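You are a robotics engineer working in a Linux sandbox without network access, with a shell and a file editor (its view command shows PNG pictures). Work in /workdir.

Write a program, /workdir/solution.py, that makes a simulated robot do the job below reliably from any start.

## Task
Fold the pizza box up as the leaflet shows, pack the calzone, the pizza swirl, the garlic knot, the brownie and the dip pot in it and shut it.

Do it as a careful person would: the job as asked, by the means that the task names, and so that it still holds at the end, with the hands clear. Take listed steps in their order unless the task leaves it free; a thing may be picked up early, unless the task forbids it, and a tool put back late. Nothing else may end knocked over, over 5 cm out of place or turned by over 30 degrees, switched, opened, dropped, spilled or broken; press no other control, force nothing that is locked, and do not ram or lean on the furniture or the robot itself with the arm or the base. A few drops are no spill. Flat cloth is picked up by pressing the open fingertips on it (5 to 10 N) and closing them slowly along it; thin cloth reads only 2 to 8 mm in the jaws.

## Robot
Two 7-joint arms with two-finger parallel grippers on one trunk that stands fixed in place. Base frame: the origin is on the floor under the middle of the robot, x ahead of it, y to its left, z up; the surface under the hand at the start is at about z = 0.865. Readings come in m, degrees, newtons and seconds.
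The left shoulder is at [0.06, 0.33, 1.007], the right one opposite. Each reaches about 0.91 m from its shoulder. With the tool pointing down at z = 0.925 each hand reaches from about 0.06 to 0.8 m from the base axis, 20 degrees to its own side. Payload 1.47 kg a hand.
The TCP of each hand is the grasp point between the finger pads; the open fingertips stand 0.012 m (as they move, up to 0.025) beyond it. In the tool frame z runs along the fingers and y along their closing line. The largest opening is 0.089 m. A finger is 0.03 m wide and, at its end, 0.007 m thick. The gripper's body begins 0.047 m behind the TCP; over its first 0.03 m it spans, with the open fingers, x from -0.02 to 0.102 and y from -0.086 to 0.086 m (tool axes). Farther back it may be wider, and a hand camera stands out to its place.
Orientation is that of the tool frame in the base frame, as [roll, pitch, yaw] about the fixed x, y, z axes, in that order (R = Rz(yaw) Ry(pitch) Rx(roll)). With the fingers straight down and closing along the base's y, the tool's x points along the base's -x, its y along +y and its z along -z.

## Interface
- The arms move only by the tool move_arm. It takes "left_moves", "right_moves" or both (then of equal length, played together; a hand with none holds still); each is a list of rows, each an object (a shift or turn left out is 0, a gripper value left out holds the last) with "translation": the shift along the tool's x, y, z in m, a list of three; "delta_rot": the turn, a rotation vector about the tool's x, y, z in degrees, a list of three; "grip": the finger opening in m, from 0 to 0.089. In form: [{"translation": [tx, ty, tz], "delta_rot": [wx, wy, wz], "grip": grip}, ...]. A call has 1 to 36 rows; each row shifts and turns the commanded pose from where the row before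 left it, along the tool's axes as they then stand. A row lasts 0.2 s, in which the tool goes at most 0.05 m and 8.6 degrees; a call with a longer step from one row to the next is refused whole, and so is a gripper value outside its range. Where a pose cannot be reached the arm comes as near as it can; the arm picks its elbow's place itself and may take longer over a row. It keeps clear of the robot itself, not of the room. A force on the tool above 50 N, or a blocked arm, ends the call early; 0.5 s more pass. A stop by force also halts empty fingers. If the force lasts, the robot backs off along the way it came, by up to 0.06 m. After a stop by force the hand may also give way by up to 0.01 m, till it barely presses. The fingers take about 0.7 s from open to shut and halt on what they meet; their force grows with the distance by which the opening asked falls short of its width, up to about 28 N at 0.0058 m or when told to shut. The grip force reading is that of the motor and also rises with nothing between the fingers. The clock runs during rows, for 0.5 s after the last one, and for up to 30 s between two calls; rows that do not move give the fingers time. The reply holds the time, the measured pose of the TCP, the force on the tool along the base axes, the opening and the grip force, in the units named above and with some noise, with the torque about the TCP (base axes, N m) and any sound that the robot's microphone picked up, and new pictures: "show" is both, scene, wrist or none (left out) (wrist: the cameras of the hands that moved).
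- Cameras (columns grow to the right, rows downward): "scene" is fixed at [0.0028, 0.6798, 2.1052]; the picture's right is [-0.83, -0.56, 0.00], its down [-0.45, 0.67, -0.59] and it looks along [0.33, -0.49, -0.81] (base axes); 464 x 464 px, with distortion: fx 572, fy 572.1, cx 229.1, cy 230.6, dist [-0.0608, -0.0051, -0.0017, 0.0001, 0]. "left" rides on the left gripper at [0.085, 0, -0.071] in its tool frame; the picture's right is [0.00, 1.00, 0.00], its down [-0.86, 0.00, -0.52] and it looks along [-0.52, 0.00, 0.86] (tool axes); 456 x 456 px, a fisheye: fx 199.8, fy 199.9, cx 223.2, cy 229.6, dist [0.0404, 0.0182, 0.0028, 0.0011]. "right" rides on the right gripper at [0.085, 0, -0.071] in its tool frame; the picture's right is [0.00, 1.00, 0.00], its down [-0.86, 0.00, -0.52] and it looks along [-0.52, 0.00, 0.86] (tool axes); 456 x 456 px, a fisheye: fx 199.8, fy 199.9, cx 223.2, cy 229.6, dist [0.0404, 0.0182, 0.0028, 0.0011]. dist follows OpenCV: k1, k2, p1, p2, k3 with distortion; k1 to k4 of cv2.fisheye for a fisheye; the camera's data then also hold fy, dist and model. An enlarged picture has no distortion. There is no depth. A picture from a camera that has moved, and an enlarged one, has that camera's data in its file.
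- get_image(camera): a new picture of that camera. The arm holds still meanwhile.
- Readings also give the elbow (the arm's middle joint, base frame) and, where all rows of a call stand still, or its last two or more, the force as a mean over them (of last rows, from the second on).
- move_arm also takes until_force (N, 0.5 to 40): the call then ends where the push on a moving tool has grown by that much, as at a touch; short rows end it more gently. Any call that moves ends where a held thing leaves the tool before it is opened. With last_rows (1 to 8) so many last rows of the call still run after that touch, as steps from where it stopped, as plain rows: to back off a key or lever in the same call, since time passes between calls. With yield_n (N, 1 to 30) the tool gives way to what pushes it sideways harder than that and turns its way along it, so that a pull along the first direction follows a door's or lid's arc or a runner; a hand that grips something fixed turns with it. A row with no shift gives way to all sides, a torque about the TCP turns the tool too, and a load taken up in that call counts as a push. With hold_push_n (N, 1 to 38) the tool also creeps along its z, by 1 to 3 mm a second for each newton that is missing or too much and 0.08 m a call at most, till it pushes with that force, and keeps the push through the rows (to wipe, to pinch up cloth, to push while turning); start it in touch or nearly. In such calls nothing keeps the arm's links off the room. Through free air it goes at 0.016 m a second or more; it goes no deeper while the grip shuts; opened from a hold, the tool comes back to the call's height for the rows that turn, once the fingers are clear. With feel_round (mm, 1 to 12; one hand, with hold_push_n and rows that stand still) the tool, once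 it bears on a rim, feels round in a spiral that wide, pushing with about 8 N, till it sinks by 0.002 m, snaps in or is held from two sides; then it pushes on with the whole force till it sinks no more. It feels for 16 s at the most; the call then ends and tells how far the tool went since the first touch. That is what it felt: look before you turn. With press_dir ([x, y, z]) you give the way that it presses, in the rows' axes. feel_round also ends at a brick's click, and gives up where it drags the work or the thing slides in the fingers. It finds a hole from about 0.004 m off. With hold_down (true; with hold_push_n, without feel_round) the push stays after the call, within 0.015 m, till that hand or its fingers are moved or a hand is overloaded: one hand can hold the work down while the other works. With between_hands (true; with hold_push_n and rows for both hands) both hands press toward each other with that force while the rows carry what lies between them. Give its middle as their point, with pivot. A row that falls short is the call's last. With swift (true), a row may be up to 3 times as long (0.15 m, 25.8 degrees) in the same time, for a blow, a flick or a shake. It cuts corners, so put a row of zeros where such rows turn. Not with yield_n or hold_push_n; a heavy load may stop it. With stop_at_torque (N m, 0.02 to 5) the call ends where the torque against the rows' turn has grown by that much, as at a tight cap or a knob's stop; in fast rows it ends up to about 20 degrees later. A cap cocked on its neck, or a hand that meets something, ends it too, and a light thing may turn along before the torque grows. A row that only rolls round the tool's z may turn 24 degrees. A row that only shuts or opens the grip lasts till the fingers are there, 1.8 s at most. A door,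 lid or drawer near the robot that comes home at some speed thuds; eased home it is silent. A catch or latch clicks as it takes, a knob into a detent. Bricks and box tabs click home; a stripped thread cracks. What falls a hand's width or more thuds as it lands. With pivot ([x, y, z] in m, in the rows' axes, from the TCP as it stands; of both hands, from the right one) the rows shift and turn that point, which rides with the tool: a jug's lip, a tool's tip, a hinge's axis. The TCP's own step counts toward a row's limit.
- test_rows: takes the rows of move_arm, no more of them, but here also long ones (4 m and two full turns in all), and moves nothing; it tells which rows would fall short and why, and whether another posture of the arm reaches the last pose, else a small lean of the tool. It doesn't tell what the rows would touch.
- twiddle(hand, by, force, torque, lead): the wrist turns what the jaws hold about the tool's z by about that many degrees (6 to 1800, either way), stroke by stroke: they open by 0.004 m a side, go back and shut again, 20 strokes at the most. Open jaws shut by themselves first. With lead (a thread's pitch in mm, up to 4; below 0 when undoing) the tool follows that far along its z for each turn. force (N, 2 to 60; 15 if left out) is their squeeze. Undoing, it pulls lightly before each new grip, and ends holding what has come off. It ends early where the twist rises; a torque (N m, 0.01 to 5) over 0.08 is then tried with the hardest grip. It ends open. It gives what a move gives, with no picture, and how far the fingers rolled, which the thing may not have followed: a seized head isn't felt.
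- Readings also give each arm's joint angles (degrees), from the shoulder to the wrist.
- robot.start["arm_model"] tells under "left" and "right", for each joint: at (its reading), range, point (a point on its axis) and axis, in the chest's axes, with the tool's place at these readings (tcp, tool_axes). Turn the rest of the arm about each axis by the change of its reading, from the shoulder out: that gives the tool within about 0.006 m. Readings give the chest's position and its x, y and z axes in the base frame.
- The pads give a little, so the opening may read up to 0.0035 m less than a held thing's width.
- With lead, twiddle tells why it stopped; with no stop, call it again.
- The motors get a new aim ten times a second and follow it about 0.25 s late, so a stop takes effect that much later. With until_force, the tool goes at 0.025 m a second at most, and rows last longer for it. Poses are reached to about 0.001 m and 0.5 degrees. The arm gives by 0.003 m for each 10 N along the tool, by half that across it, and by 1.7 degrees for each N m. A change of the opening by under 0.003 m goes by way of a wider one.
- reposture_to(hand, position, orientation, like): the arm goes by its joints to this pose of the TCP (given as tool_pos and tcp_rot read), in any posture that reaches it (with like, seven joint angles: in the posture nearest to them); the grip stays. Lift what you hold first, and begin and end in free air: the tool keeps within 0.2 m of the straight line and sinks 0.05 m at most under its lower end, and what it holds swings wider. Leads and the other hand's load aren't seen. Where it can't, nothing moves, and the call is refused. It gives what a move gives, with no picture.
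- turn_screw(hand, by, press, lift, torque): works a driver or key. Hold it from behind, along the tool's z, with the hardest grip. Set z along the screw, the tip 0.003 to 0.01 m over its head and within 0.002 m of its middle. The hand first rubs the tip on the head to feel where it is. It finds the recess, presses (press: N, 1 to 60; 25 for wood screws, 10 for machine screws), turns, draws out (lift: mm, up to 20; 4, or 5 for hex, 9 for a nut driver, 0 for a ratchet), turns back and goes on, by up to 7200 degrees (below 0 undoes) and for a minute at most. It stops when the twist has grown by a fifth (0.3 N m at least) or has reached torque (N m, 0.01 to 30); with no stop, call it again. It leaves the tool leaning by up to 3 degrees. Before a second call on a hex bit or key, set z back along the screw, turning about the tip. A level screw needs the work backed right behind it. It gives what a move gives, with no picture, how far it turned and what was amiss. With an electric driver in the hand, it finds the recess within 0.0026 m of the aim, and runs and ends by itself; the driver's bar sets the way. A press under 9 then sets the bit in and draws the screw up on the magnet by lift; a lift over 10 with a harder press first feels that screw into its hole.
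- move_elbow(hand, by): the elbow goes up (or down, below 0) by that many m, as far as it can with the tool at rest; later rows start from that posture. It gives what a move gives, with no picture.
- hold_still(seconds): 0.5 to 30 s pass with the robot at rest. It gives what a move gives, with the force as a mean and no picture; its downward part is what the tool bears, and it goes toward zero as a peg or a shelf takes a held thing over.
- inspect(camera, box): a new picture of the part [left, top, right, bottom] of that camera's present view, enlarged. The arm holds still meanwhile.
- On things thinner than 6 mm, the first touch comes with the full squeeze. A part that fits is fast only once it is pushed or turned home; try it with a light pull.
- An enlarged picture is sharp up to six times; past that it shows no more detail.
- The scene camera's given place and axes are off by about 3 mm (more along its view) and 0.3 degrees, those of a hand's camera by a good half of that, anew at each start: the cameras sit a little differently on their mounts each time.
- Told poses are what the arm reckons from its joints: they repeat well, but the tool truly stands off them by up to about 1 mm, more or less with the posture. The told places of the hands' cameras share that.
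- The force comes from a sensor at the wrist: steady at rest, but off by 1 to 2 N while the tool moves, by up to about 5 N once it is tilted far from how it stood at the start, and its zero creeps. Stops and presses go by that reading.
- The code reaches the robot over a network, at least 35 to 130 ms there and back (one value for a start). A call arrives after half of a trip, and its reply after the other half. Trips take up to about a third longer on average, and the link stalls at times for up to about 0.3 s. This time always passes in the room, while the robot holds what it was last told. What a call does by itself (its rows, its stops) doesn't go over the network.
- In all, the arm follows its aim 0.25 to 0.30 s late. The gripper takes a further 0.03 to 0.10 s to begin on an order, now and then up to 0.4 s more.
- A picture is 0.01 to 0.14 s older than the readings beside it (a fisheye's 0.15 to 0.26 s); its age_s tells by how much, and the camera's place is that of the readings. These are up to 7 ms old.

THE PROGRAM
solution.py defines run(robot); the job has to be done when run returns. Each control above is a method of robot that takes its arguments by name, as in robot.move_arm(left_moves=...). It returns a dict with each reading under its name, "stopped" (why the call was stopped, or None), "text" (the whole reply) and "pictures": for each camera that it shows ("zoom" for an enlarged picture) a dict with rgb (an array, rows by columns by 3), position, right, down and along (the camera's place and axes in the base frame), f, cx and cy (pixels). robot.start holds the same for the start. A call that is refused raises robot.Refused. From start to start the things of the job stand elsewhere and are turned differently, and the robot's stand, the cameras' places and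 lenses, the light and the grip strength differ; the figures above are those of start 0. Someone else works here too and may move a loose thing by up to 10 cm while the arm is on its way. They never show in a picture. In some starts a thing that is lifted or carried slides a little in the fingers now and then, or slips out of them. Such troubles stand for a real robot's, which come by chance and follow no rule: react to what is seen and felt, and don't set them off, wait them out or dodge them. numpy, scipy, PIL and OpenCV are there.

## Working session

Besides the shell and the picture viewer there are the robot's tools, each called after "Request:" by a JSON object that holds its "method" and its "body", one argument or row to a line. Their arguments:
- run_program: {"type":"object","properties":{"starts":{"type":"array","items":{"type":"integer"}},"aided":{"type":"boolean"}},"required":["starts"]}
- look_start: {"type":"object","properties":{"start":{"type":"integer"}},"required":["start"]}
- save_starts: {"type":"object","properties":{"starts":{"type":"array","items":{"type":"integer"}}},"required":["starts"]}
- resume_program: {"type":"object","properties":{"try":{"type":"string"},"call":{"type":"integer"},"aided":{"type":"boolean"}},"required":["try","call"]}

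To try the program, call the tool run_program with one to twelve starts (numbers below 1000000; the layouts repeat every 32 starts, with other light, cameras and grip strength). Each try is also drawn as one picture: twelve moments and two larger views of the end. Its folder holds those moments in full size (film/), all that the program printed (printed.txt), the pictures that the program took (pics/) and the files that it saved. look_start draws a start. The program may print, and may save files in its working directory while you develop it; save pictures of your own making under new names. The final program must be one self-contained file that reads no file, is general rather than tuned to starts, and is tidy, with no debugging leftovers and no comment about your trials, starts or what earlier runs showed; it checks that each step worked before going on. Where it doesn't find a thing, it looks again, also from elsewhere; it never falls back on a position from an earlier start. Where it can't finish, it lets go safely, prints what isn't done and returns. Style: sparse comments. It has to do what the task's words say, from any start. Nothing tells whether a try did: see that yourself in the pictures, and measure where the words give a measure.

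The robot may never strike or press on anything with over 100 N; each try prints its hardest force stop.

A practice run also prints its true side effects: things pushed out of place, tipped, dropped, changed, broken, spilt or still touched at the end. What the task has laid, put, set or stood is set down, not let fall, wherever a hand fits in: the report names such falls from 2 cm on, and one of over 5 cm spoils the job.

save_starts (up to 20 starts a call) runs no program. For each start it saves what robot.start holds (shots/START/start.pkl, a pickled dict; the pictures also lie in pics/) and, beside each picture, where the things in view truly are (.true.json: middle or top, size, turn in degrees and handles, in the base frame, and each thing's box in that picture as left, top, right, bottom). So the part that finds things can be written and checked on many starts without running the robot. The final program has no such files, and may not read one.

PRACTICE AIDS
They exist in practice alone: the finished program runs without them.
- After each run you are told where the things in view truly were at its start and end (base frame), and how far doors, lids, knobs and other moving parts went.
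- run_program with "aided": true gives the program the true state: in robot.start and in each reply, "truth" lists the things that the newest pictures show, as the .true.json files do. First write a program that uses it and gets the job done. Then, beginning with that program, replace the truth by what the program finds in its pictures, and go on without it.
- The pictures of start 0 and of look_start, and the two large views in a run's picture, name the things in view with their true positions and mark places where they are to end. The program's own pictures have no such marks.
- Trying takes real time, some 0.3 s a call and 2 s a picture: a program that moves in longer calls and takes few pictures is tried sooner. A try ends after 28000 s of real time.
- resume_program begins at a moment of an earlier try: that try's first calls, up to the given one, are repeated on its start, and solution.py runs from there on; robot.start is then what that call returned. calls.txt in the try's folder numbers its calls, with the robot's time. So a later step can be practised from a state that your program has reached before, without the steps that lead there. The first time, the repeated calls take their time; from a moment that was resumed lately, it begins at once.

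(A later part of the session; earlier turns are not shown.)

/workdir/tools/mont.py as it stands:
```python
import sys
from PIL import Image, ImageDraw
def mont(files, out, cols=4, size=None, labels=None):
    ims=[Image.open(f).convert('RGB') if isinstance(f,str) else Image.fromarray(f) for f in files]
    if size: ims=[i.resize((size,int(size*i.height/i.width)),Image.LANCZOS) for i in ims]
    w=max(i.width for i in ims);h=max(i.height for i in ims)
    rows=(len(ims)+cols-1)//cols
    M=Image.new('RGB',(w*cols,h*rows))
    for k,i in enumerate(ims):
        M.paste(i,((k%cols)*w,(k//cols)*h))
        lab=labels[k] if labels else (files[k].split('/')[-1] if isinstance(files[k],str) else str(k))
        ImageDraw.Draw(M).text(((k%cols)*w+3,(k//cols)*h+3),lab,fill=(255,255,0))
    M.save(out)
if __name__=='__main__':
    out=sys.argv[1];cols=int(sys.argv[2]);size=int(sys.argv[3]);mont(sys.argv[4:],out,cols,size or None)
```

View /tmp/packed.png

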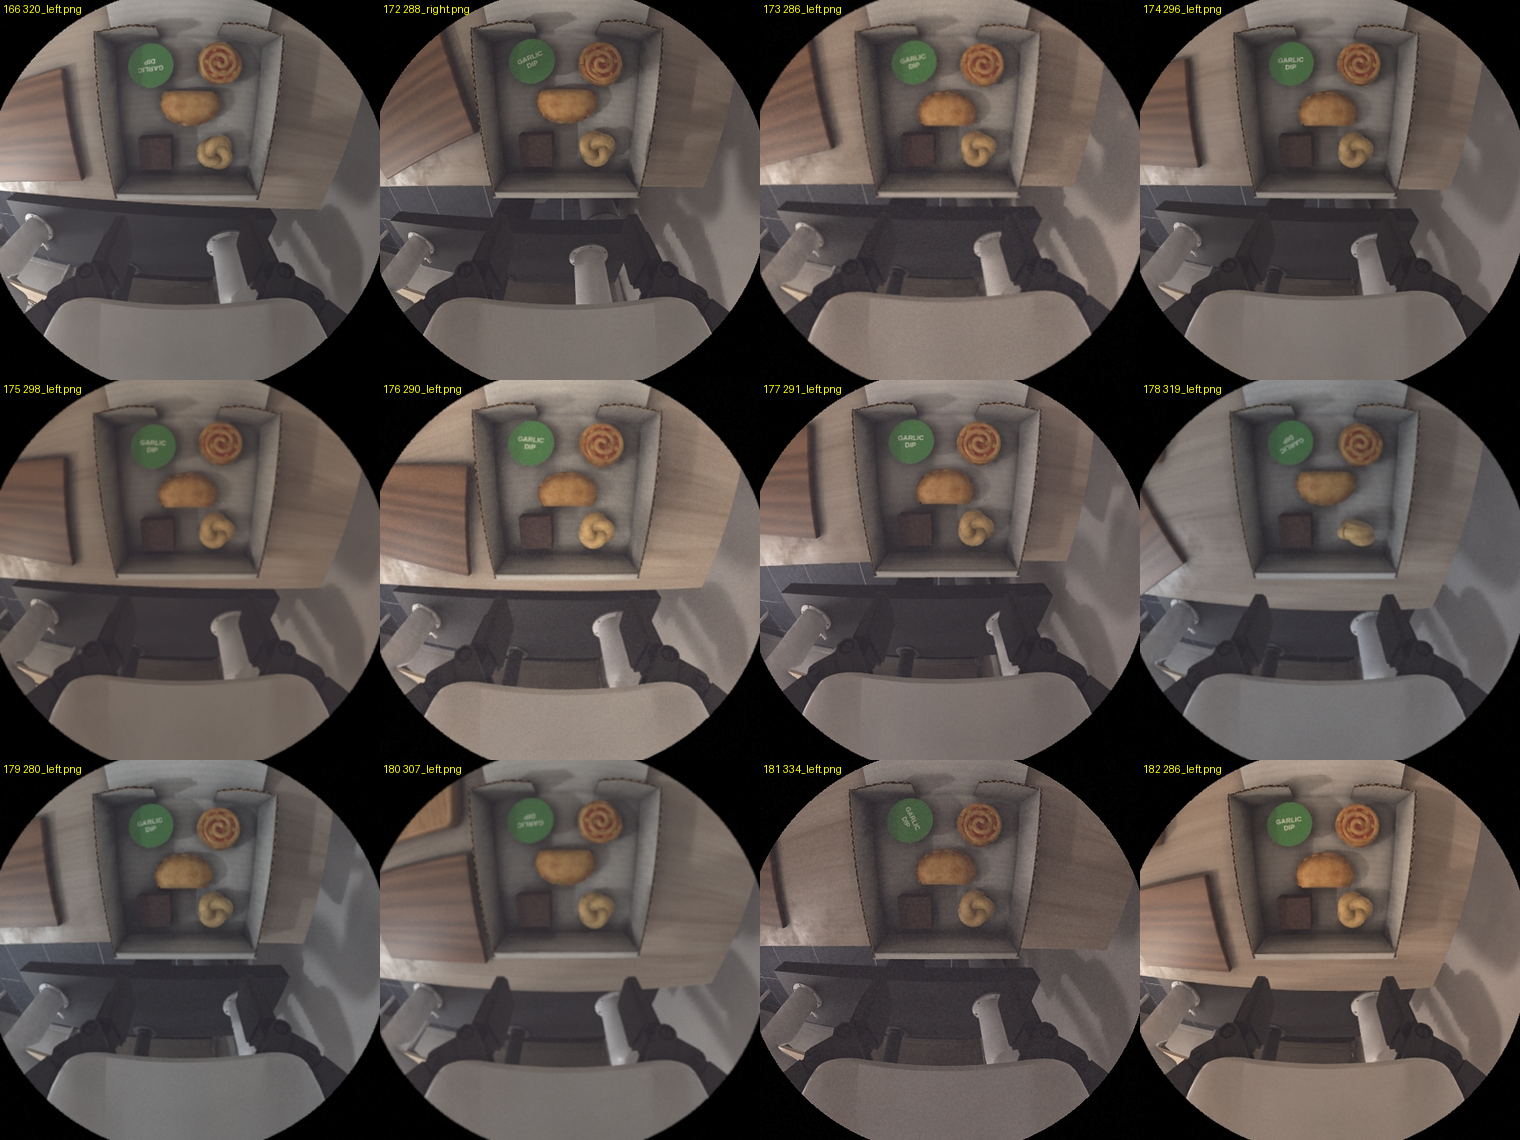

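View /tmp/m.png

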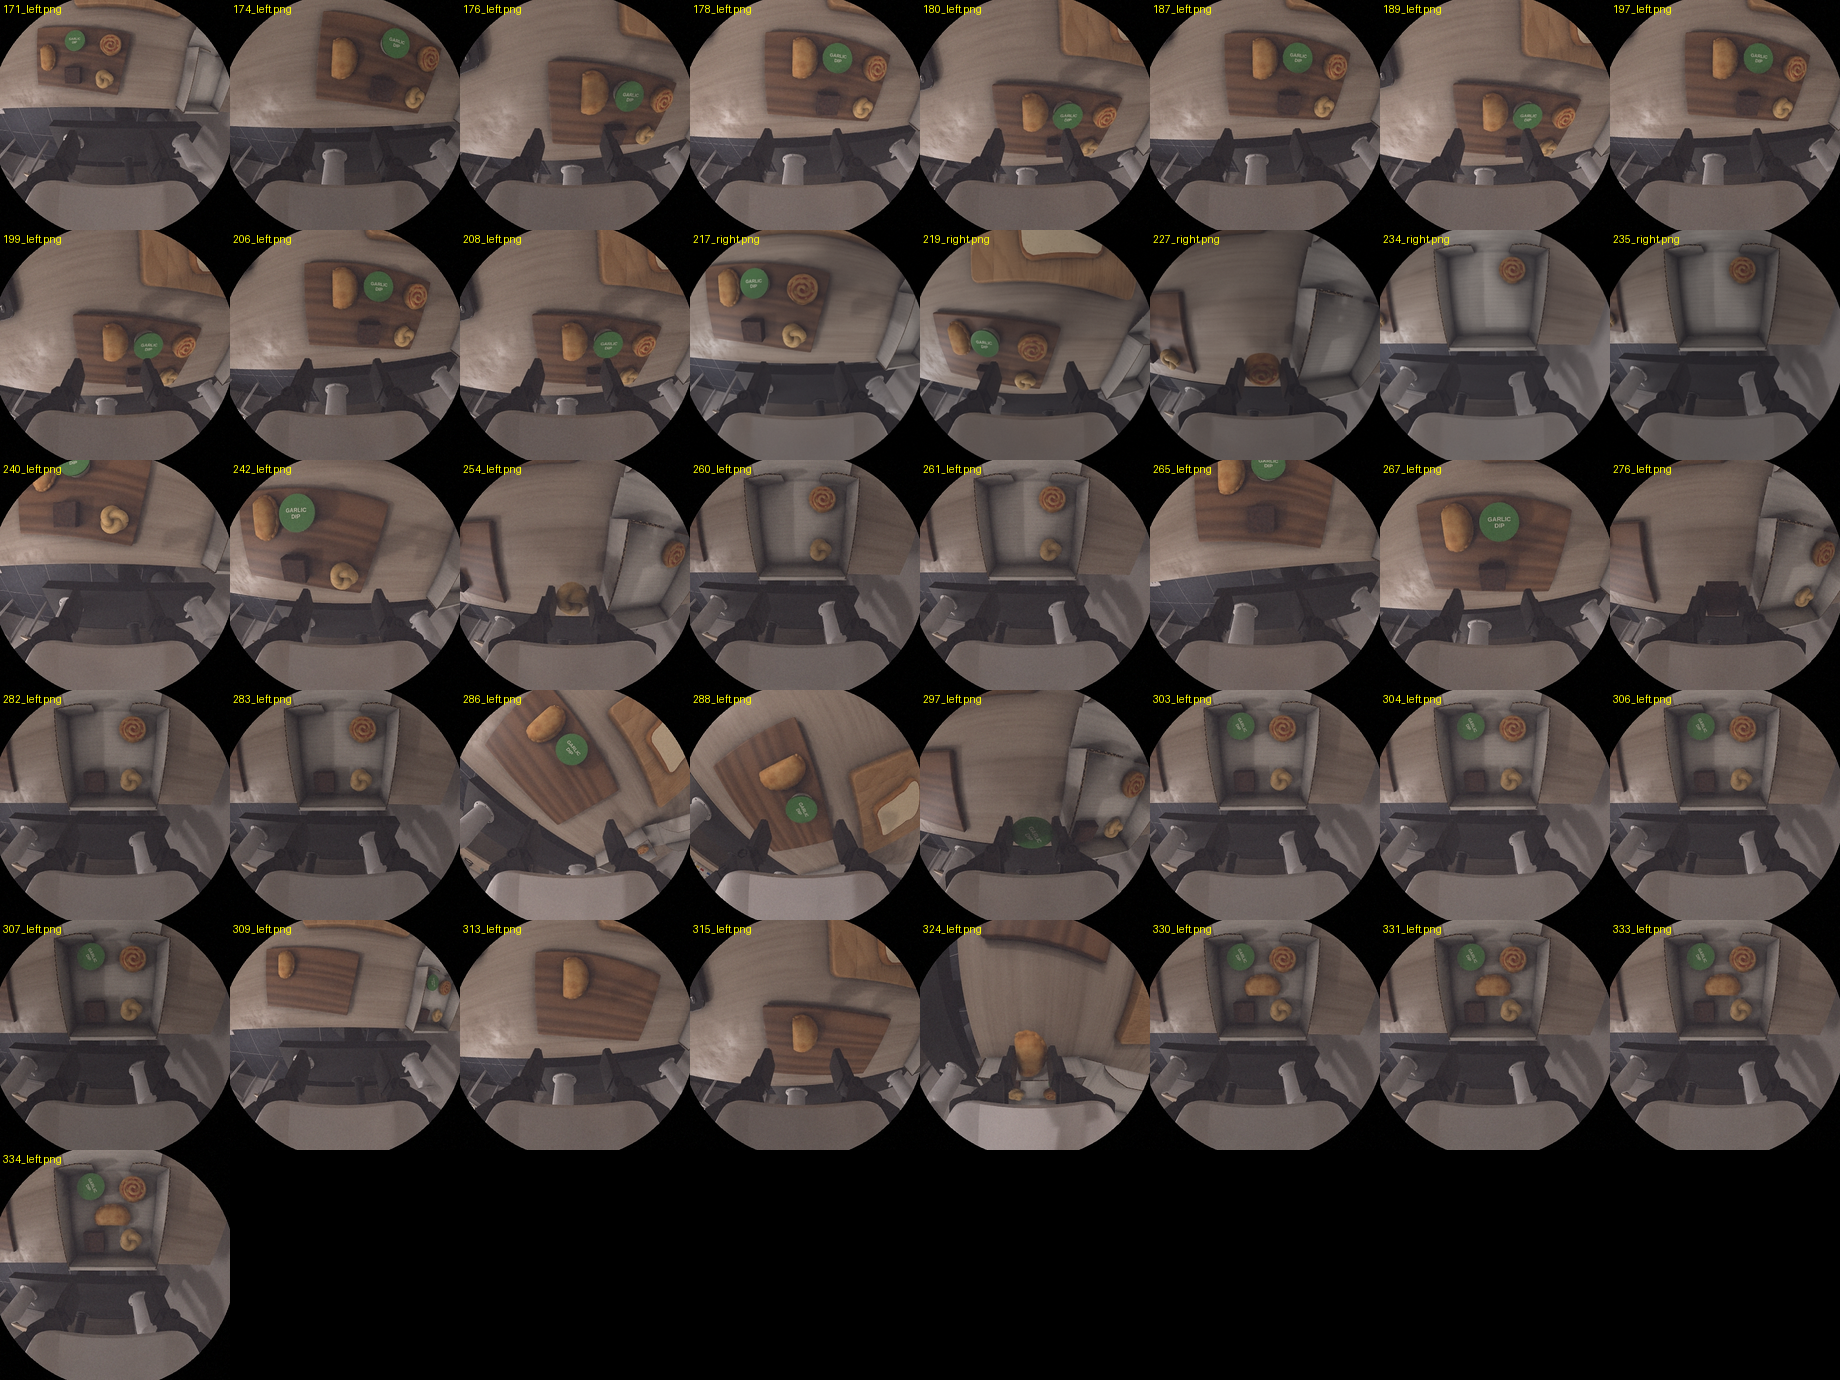

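```bash
cd /workdir && python3 - <<'E'
import glob,sys,os
sys.path.insert(0,'tools')
from mont import mont
from PIL import Image
import numpy as np
sel={178:[222,224,232,241,246,248,262,270],1780:[274,276,288,294,298,300,309,319],174:[198,200,208,210,218,226],176:[238,240,247,249,258,265],180:[222,224,244,246,254,260],166:[184,187,199,200,202,205,208,216]}
files=[];labs=[]
for s,ns in sel.items():
    s=178 if s==1780 else s
    for n in ns:
        f=glob.glob(f'runs/075_start{s}/pics/{n:03d}_*.png')[0]
        files.append(np.array(Image.open(f).convert('RGB'))[0:360,48:408]);labs.append(f'{s} {n}')
    for _ in range(8-len(ns)): files.append(np.zeros((360,360,3),np.uint8));labs.append('')
mont(files,'/tmp/m.png',8,240,labs)
E
```

```text
(no output)
```

View /tmp/m.png

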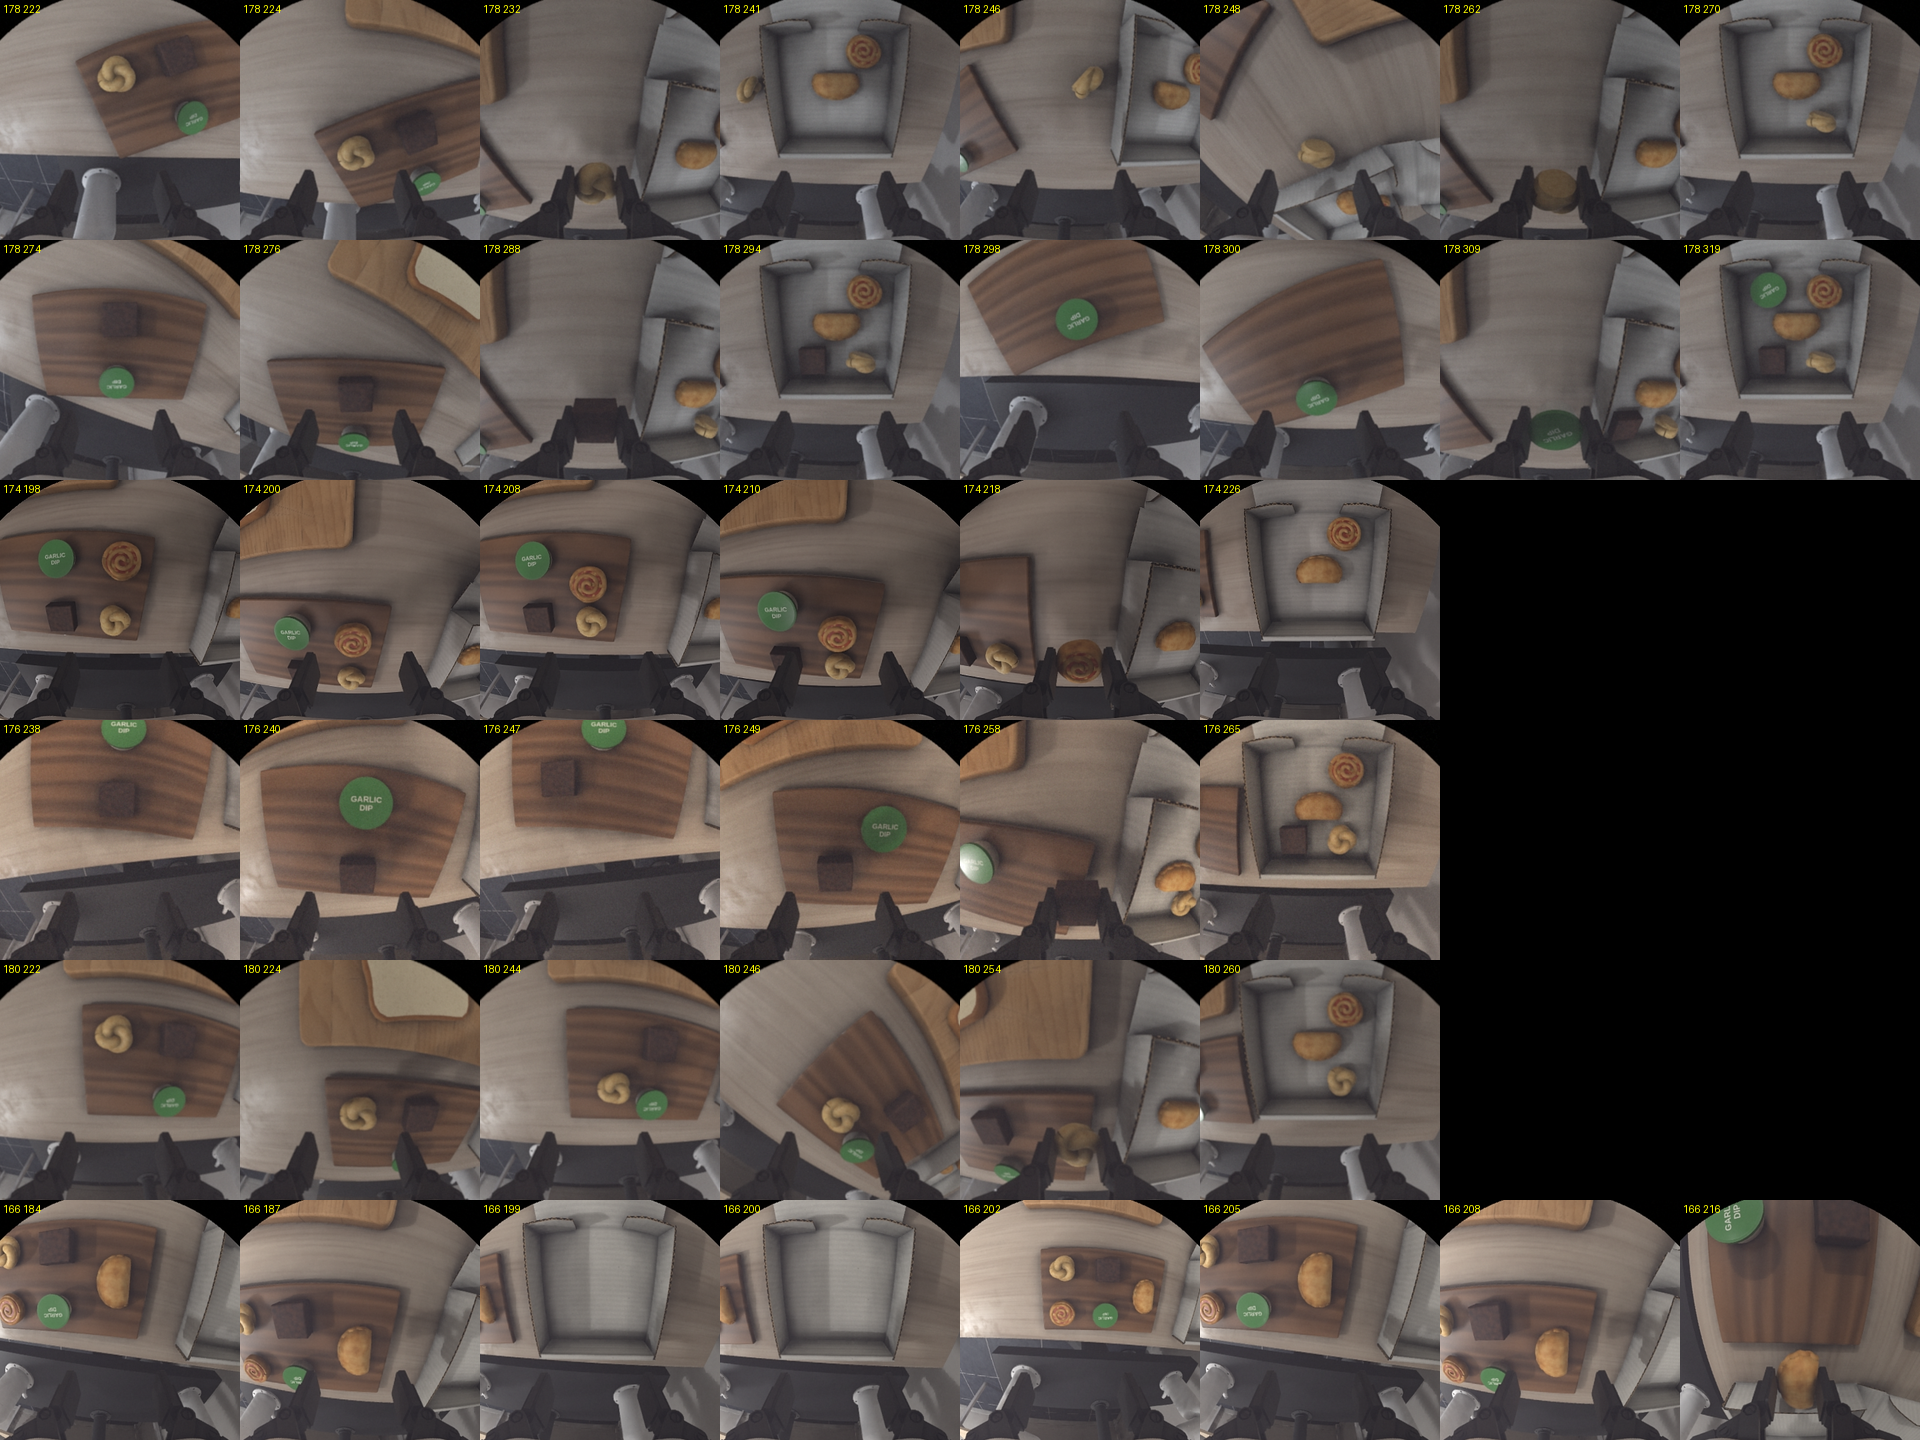

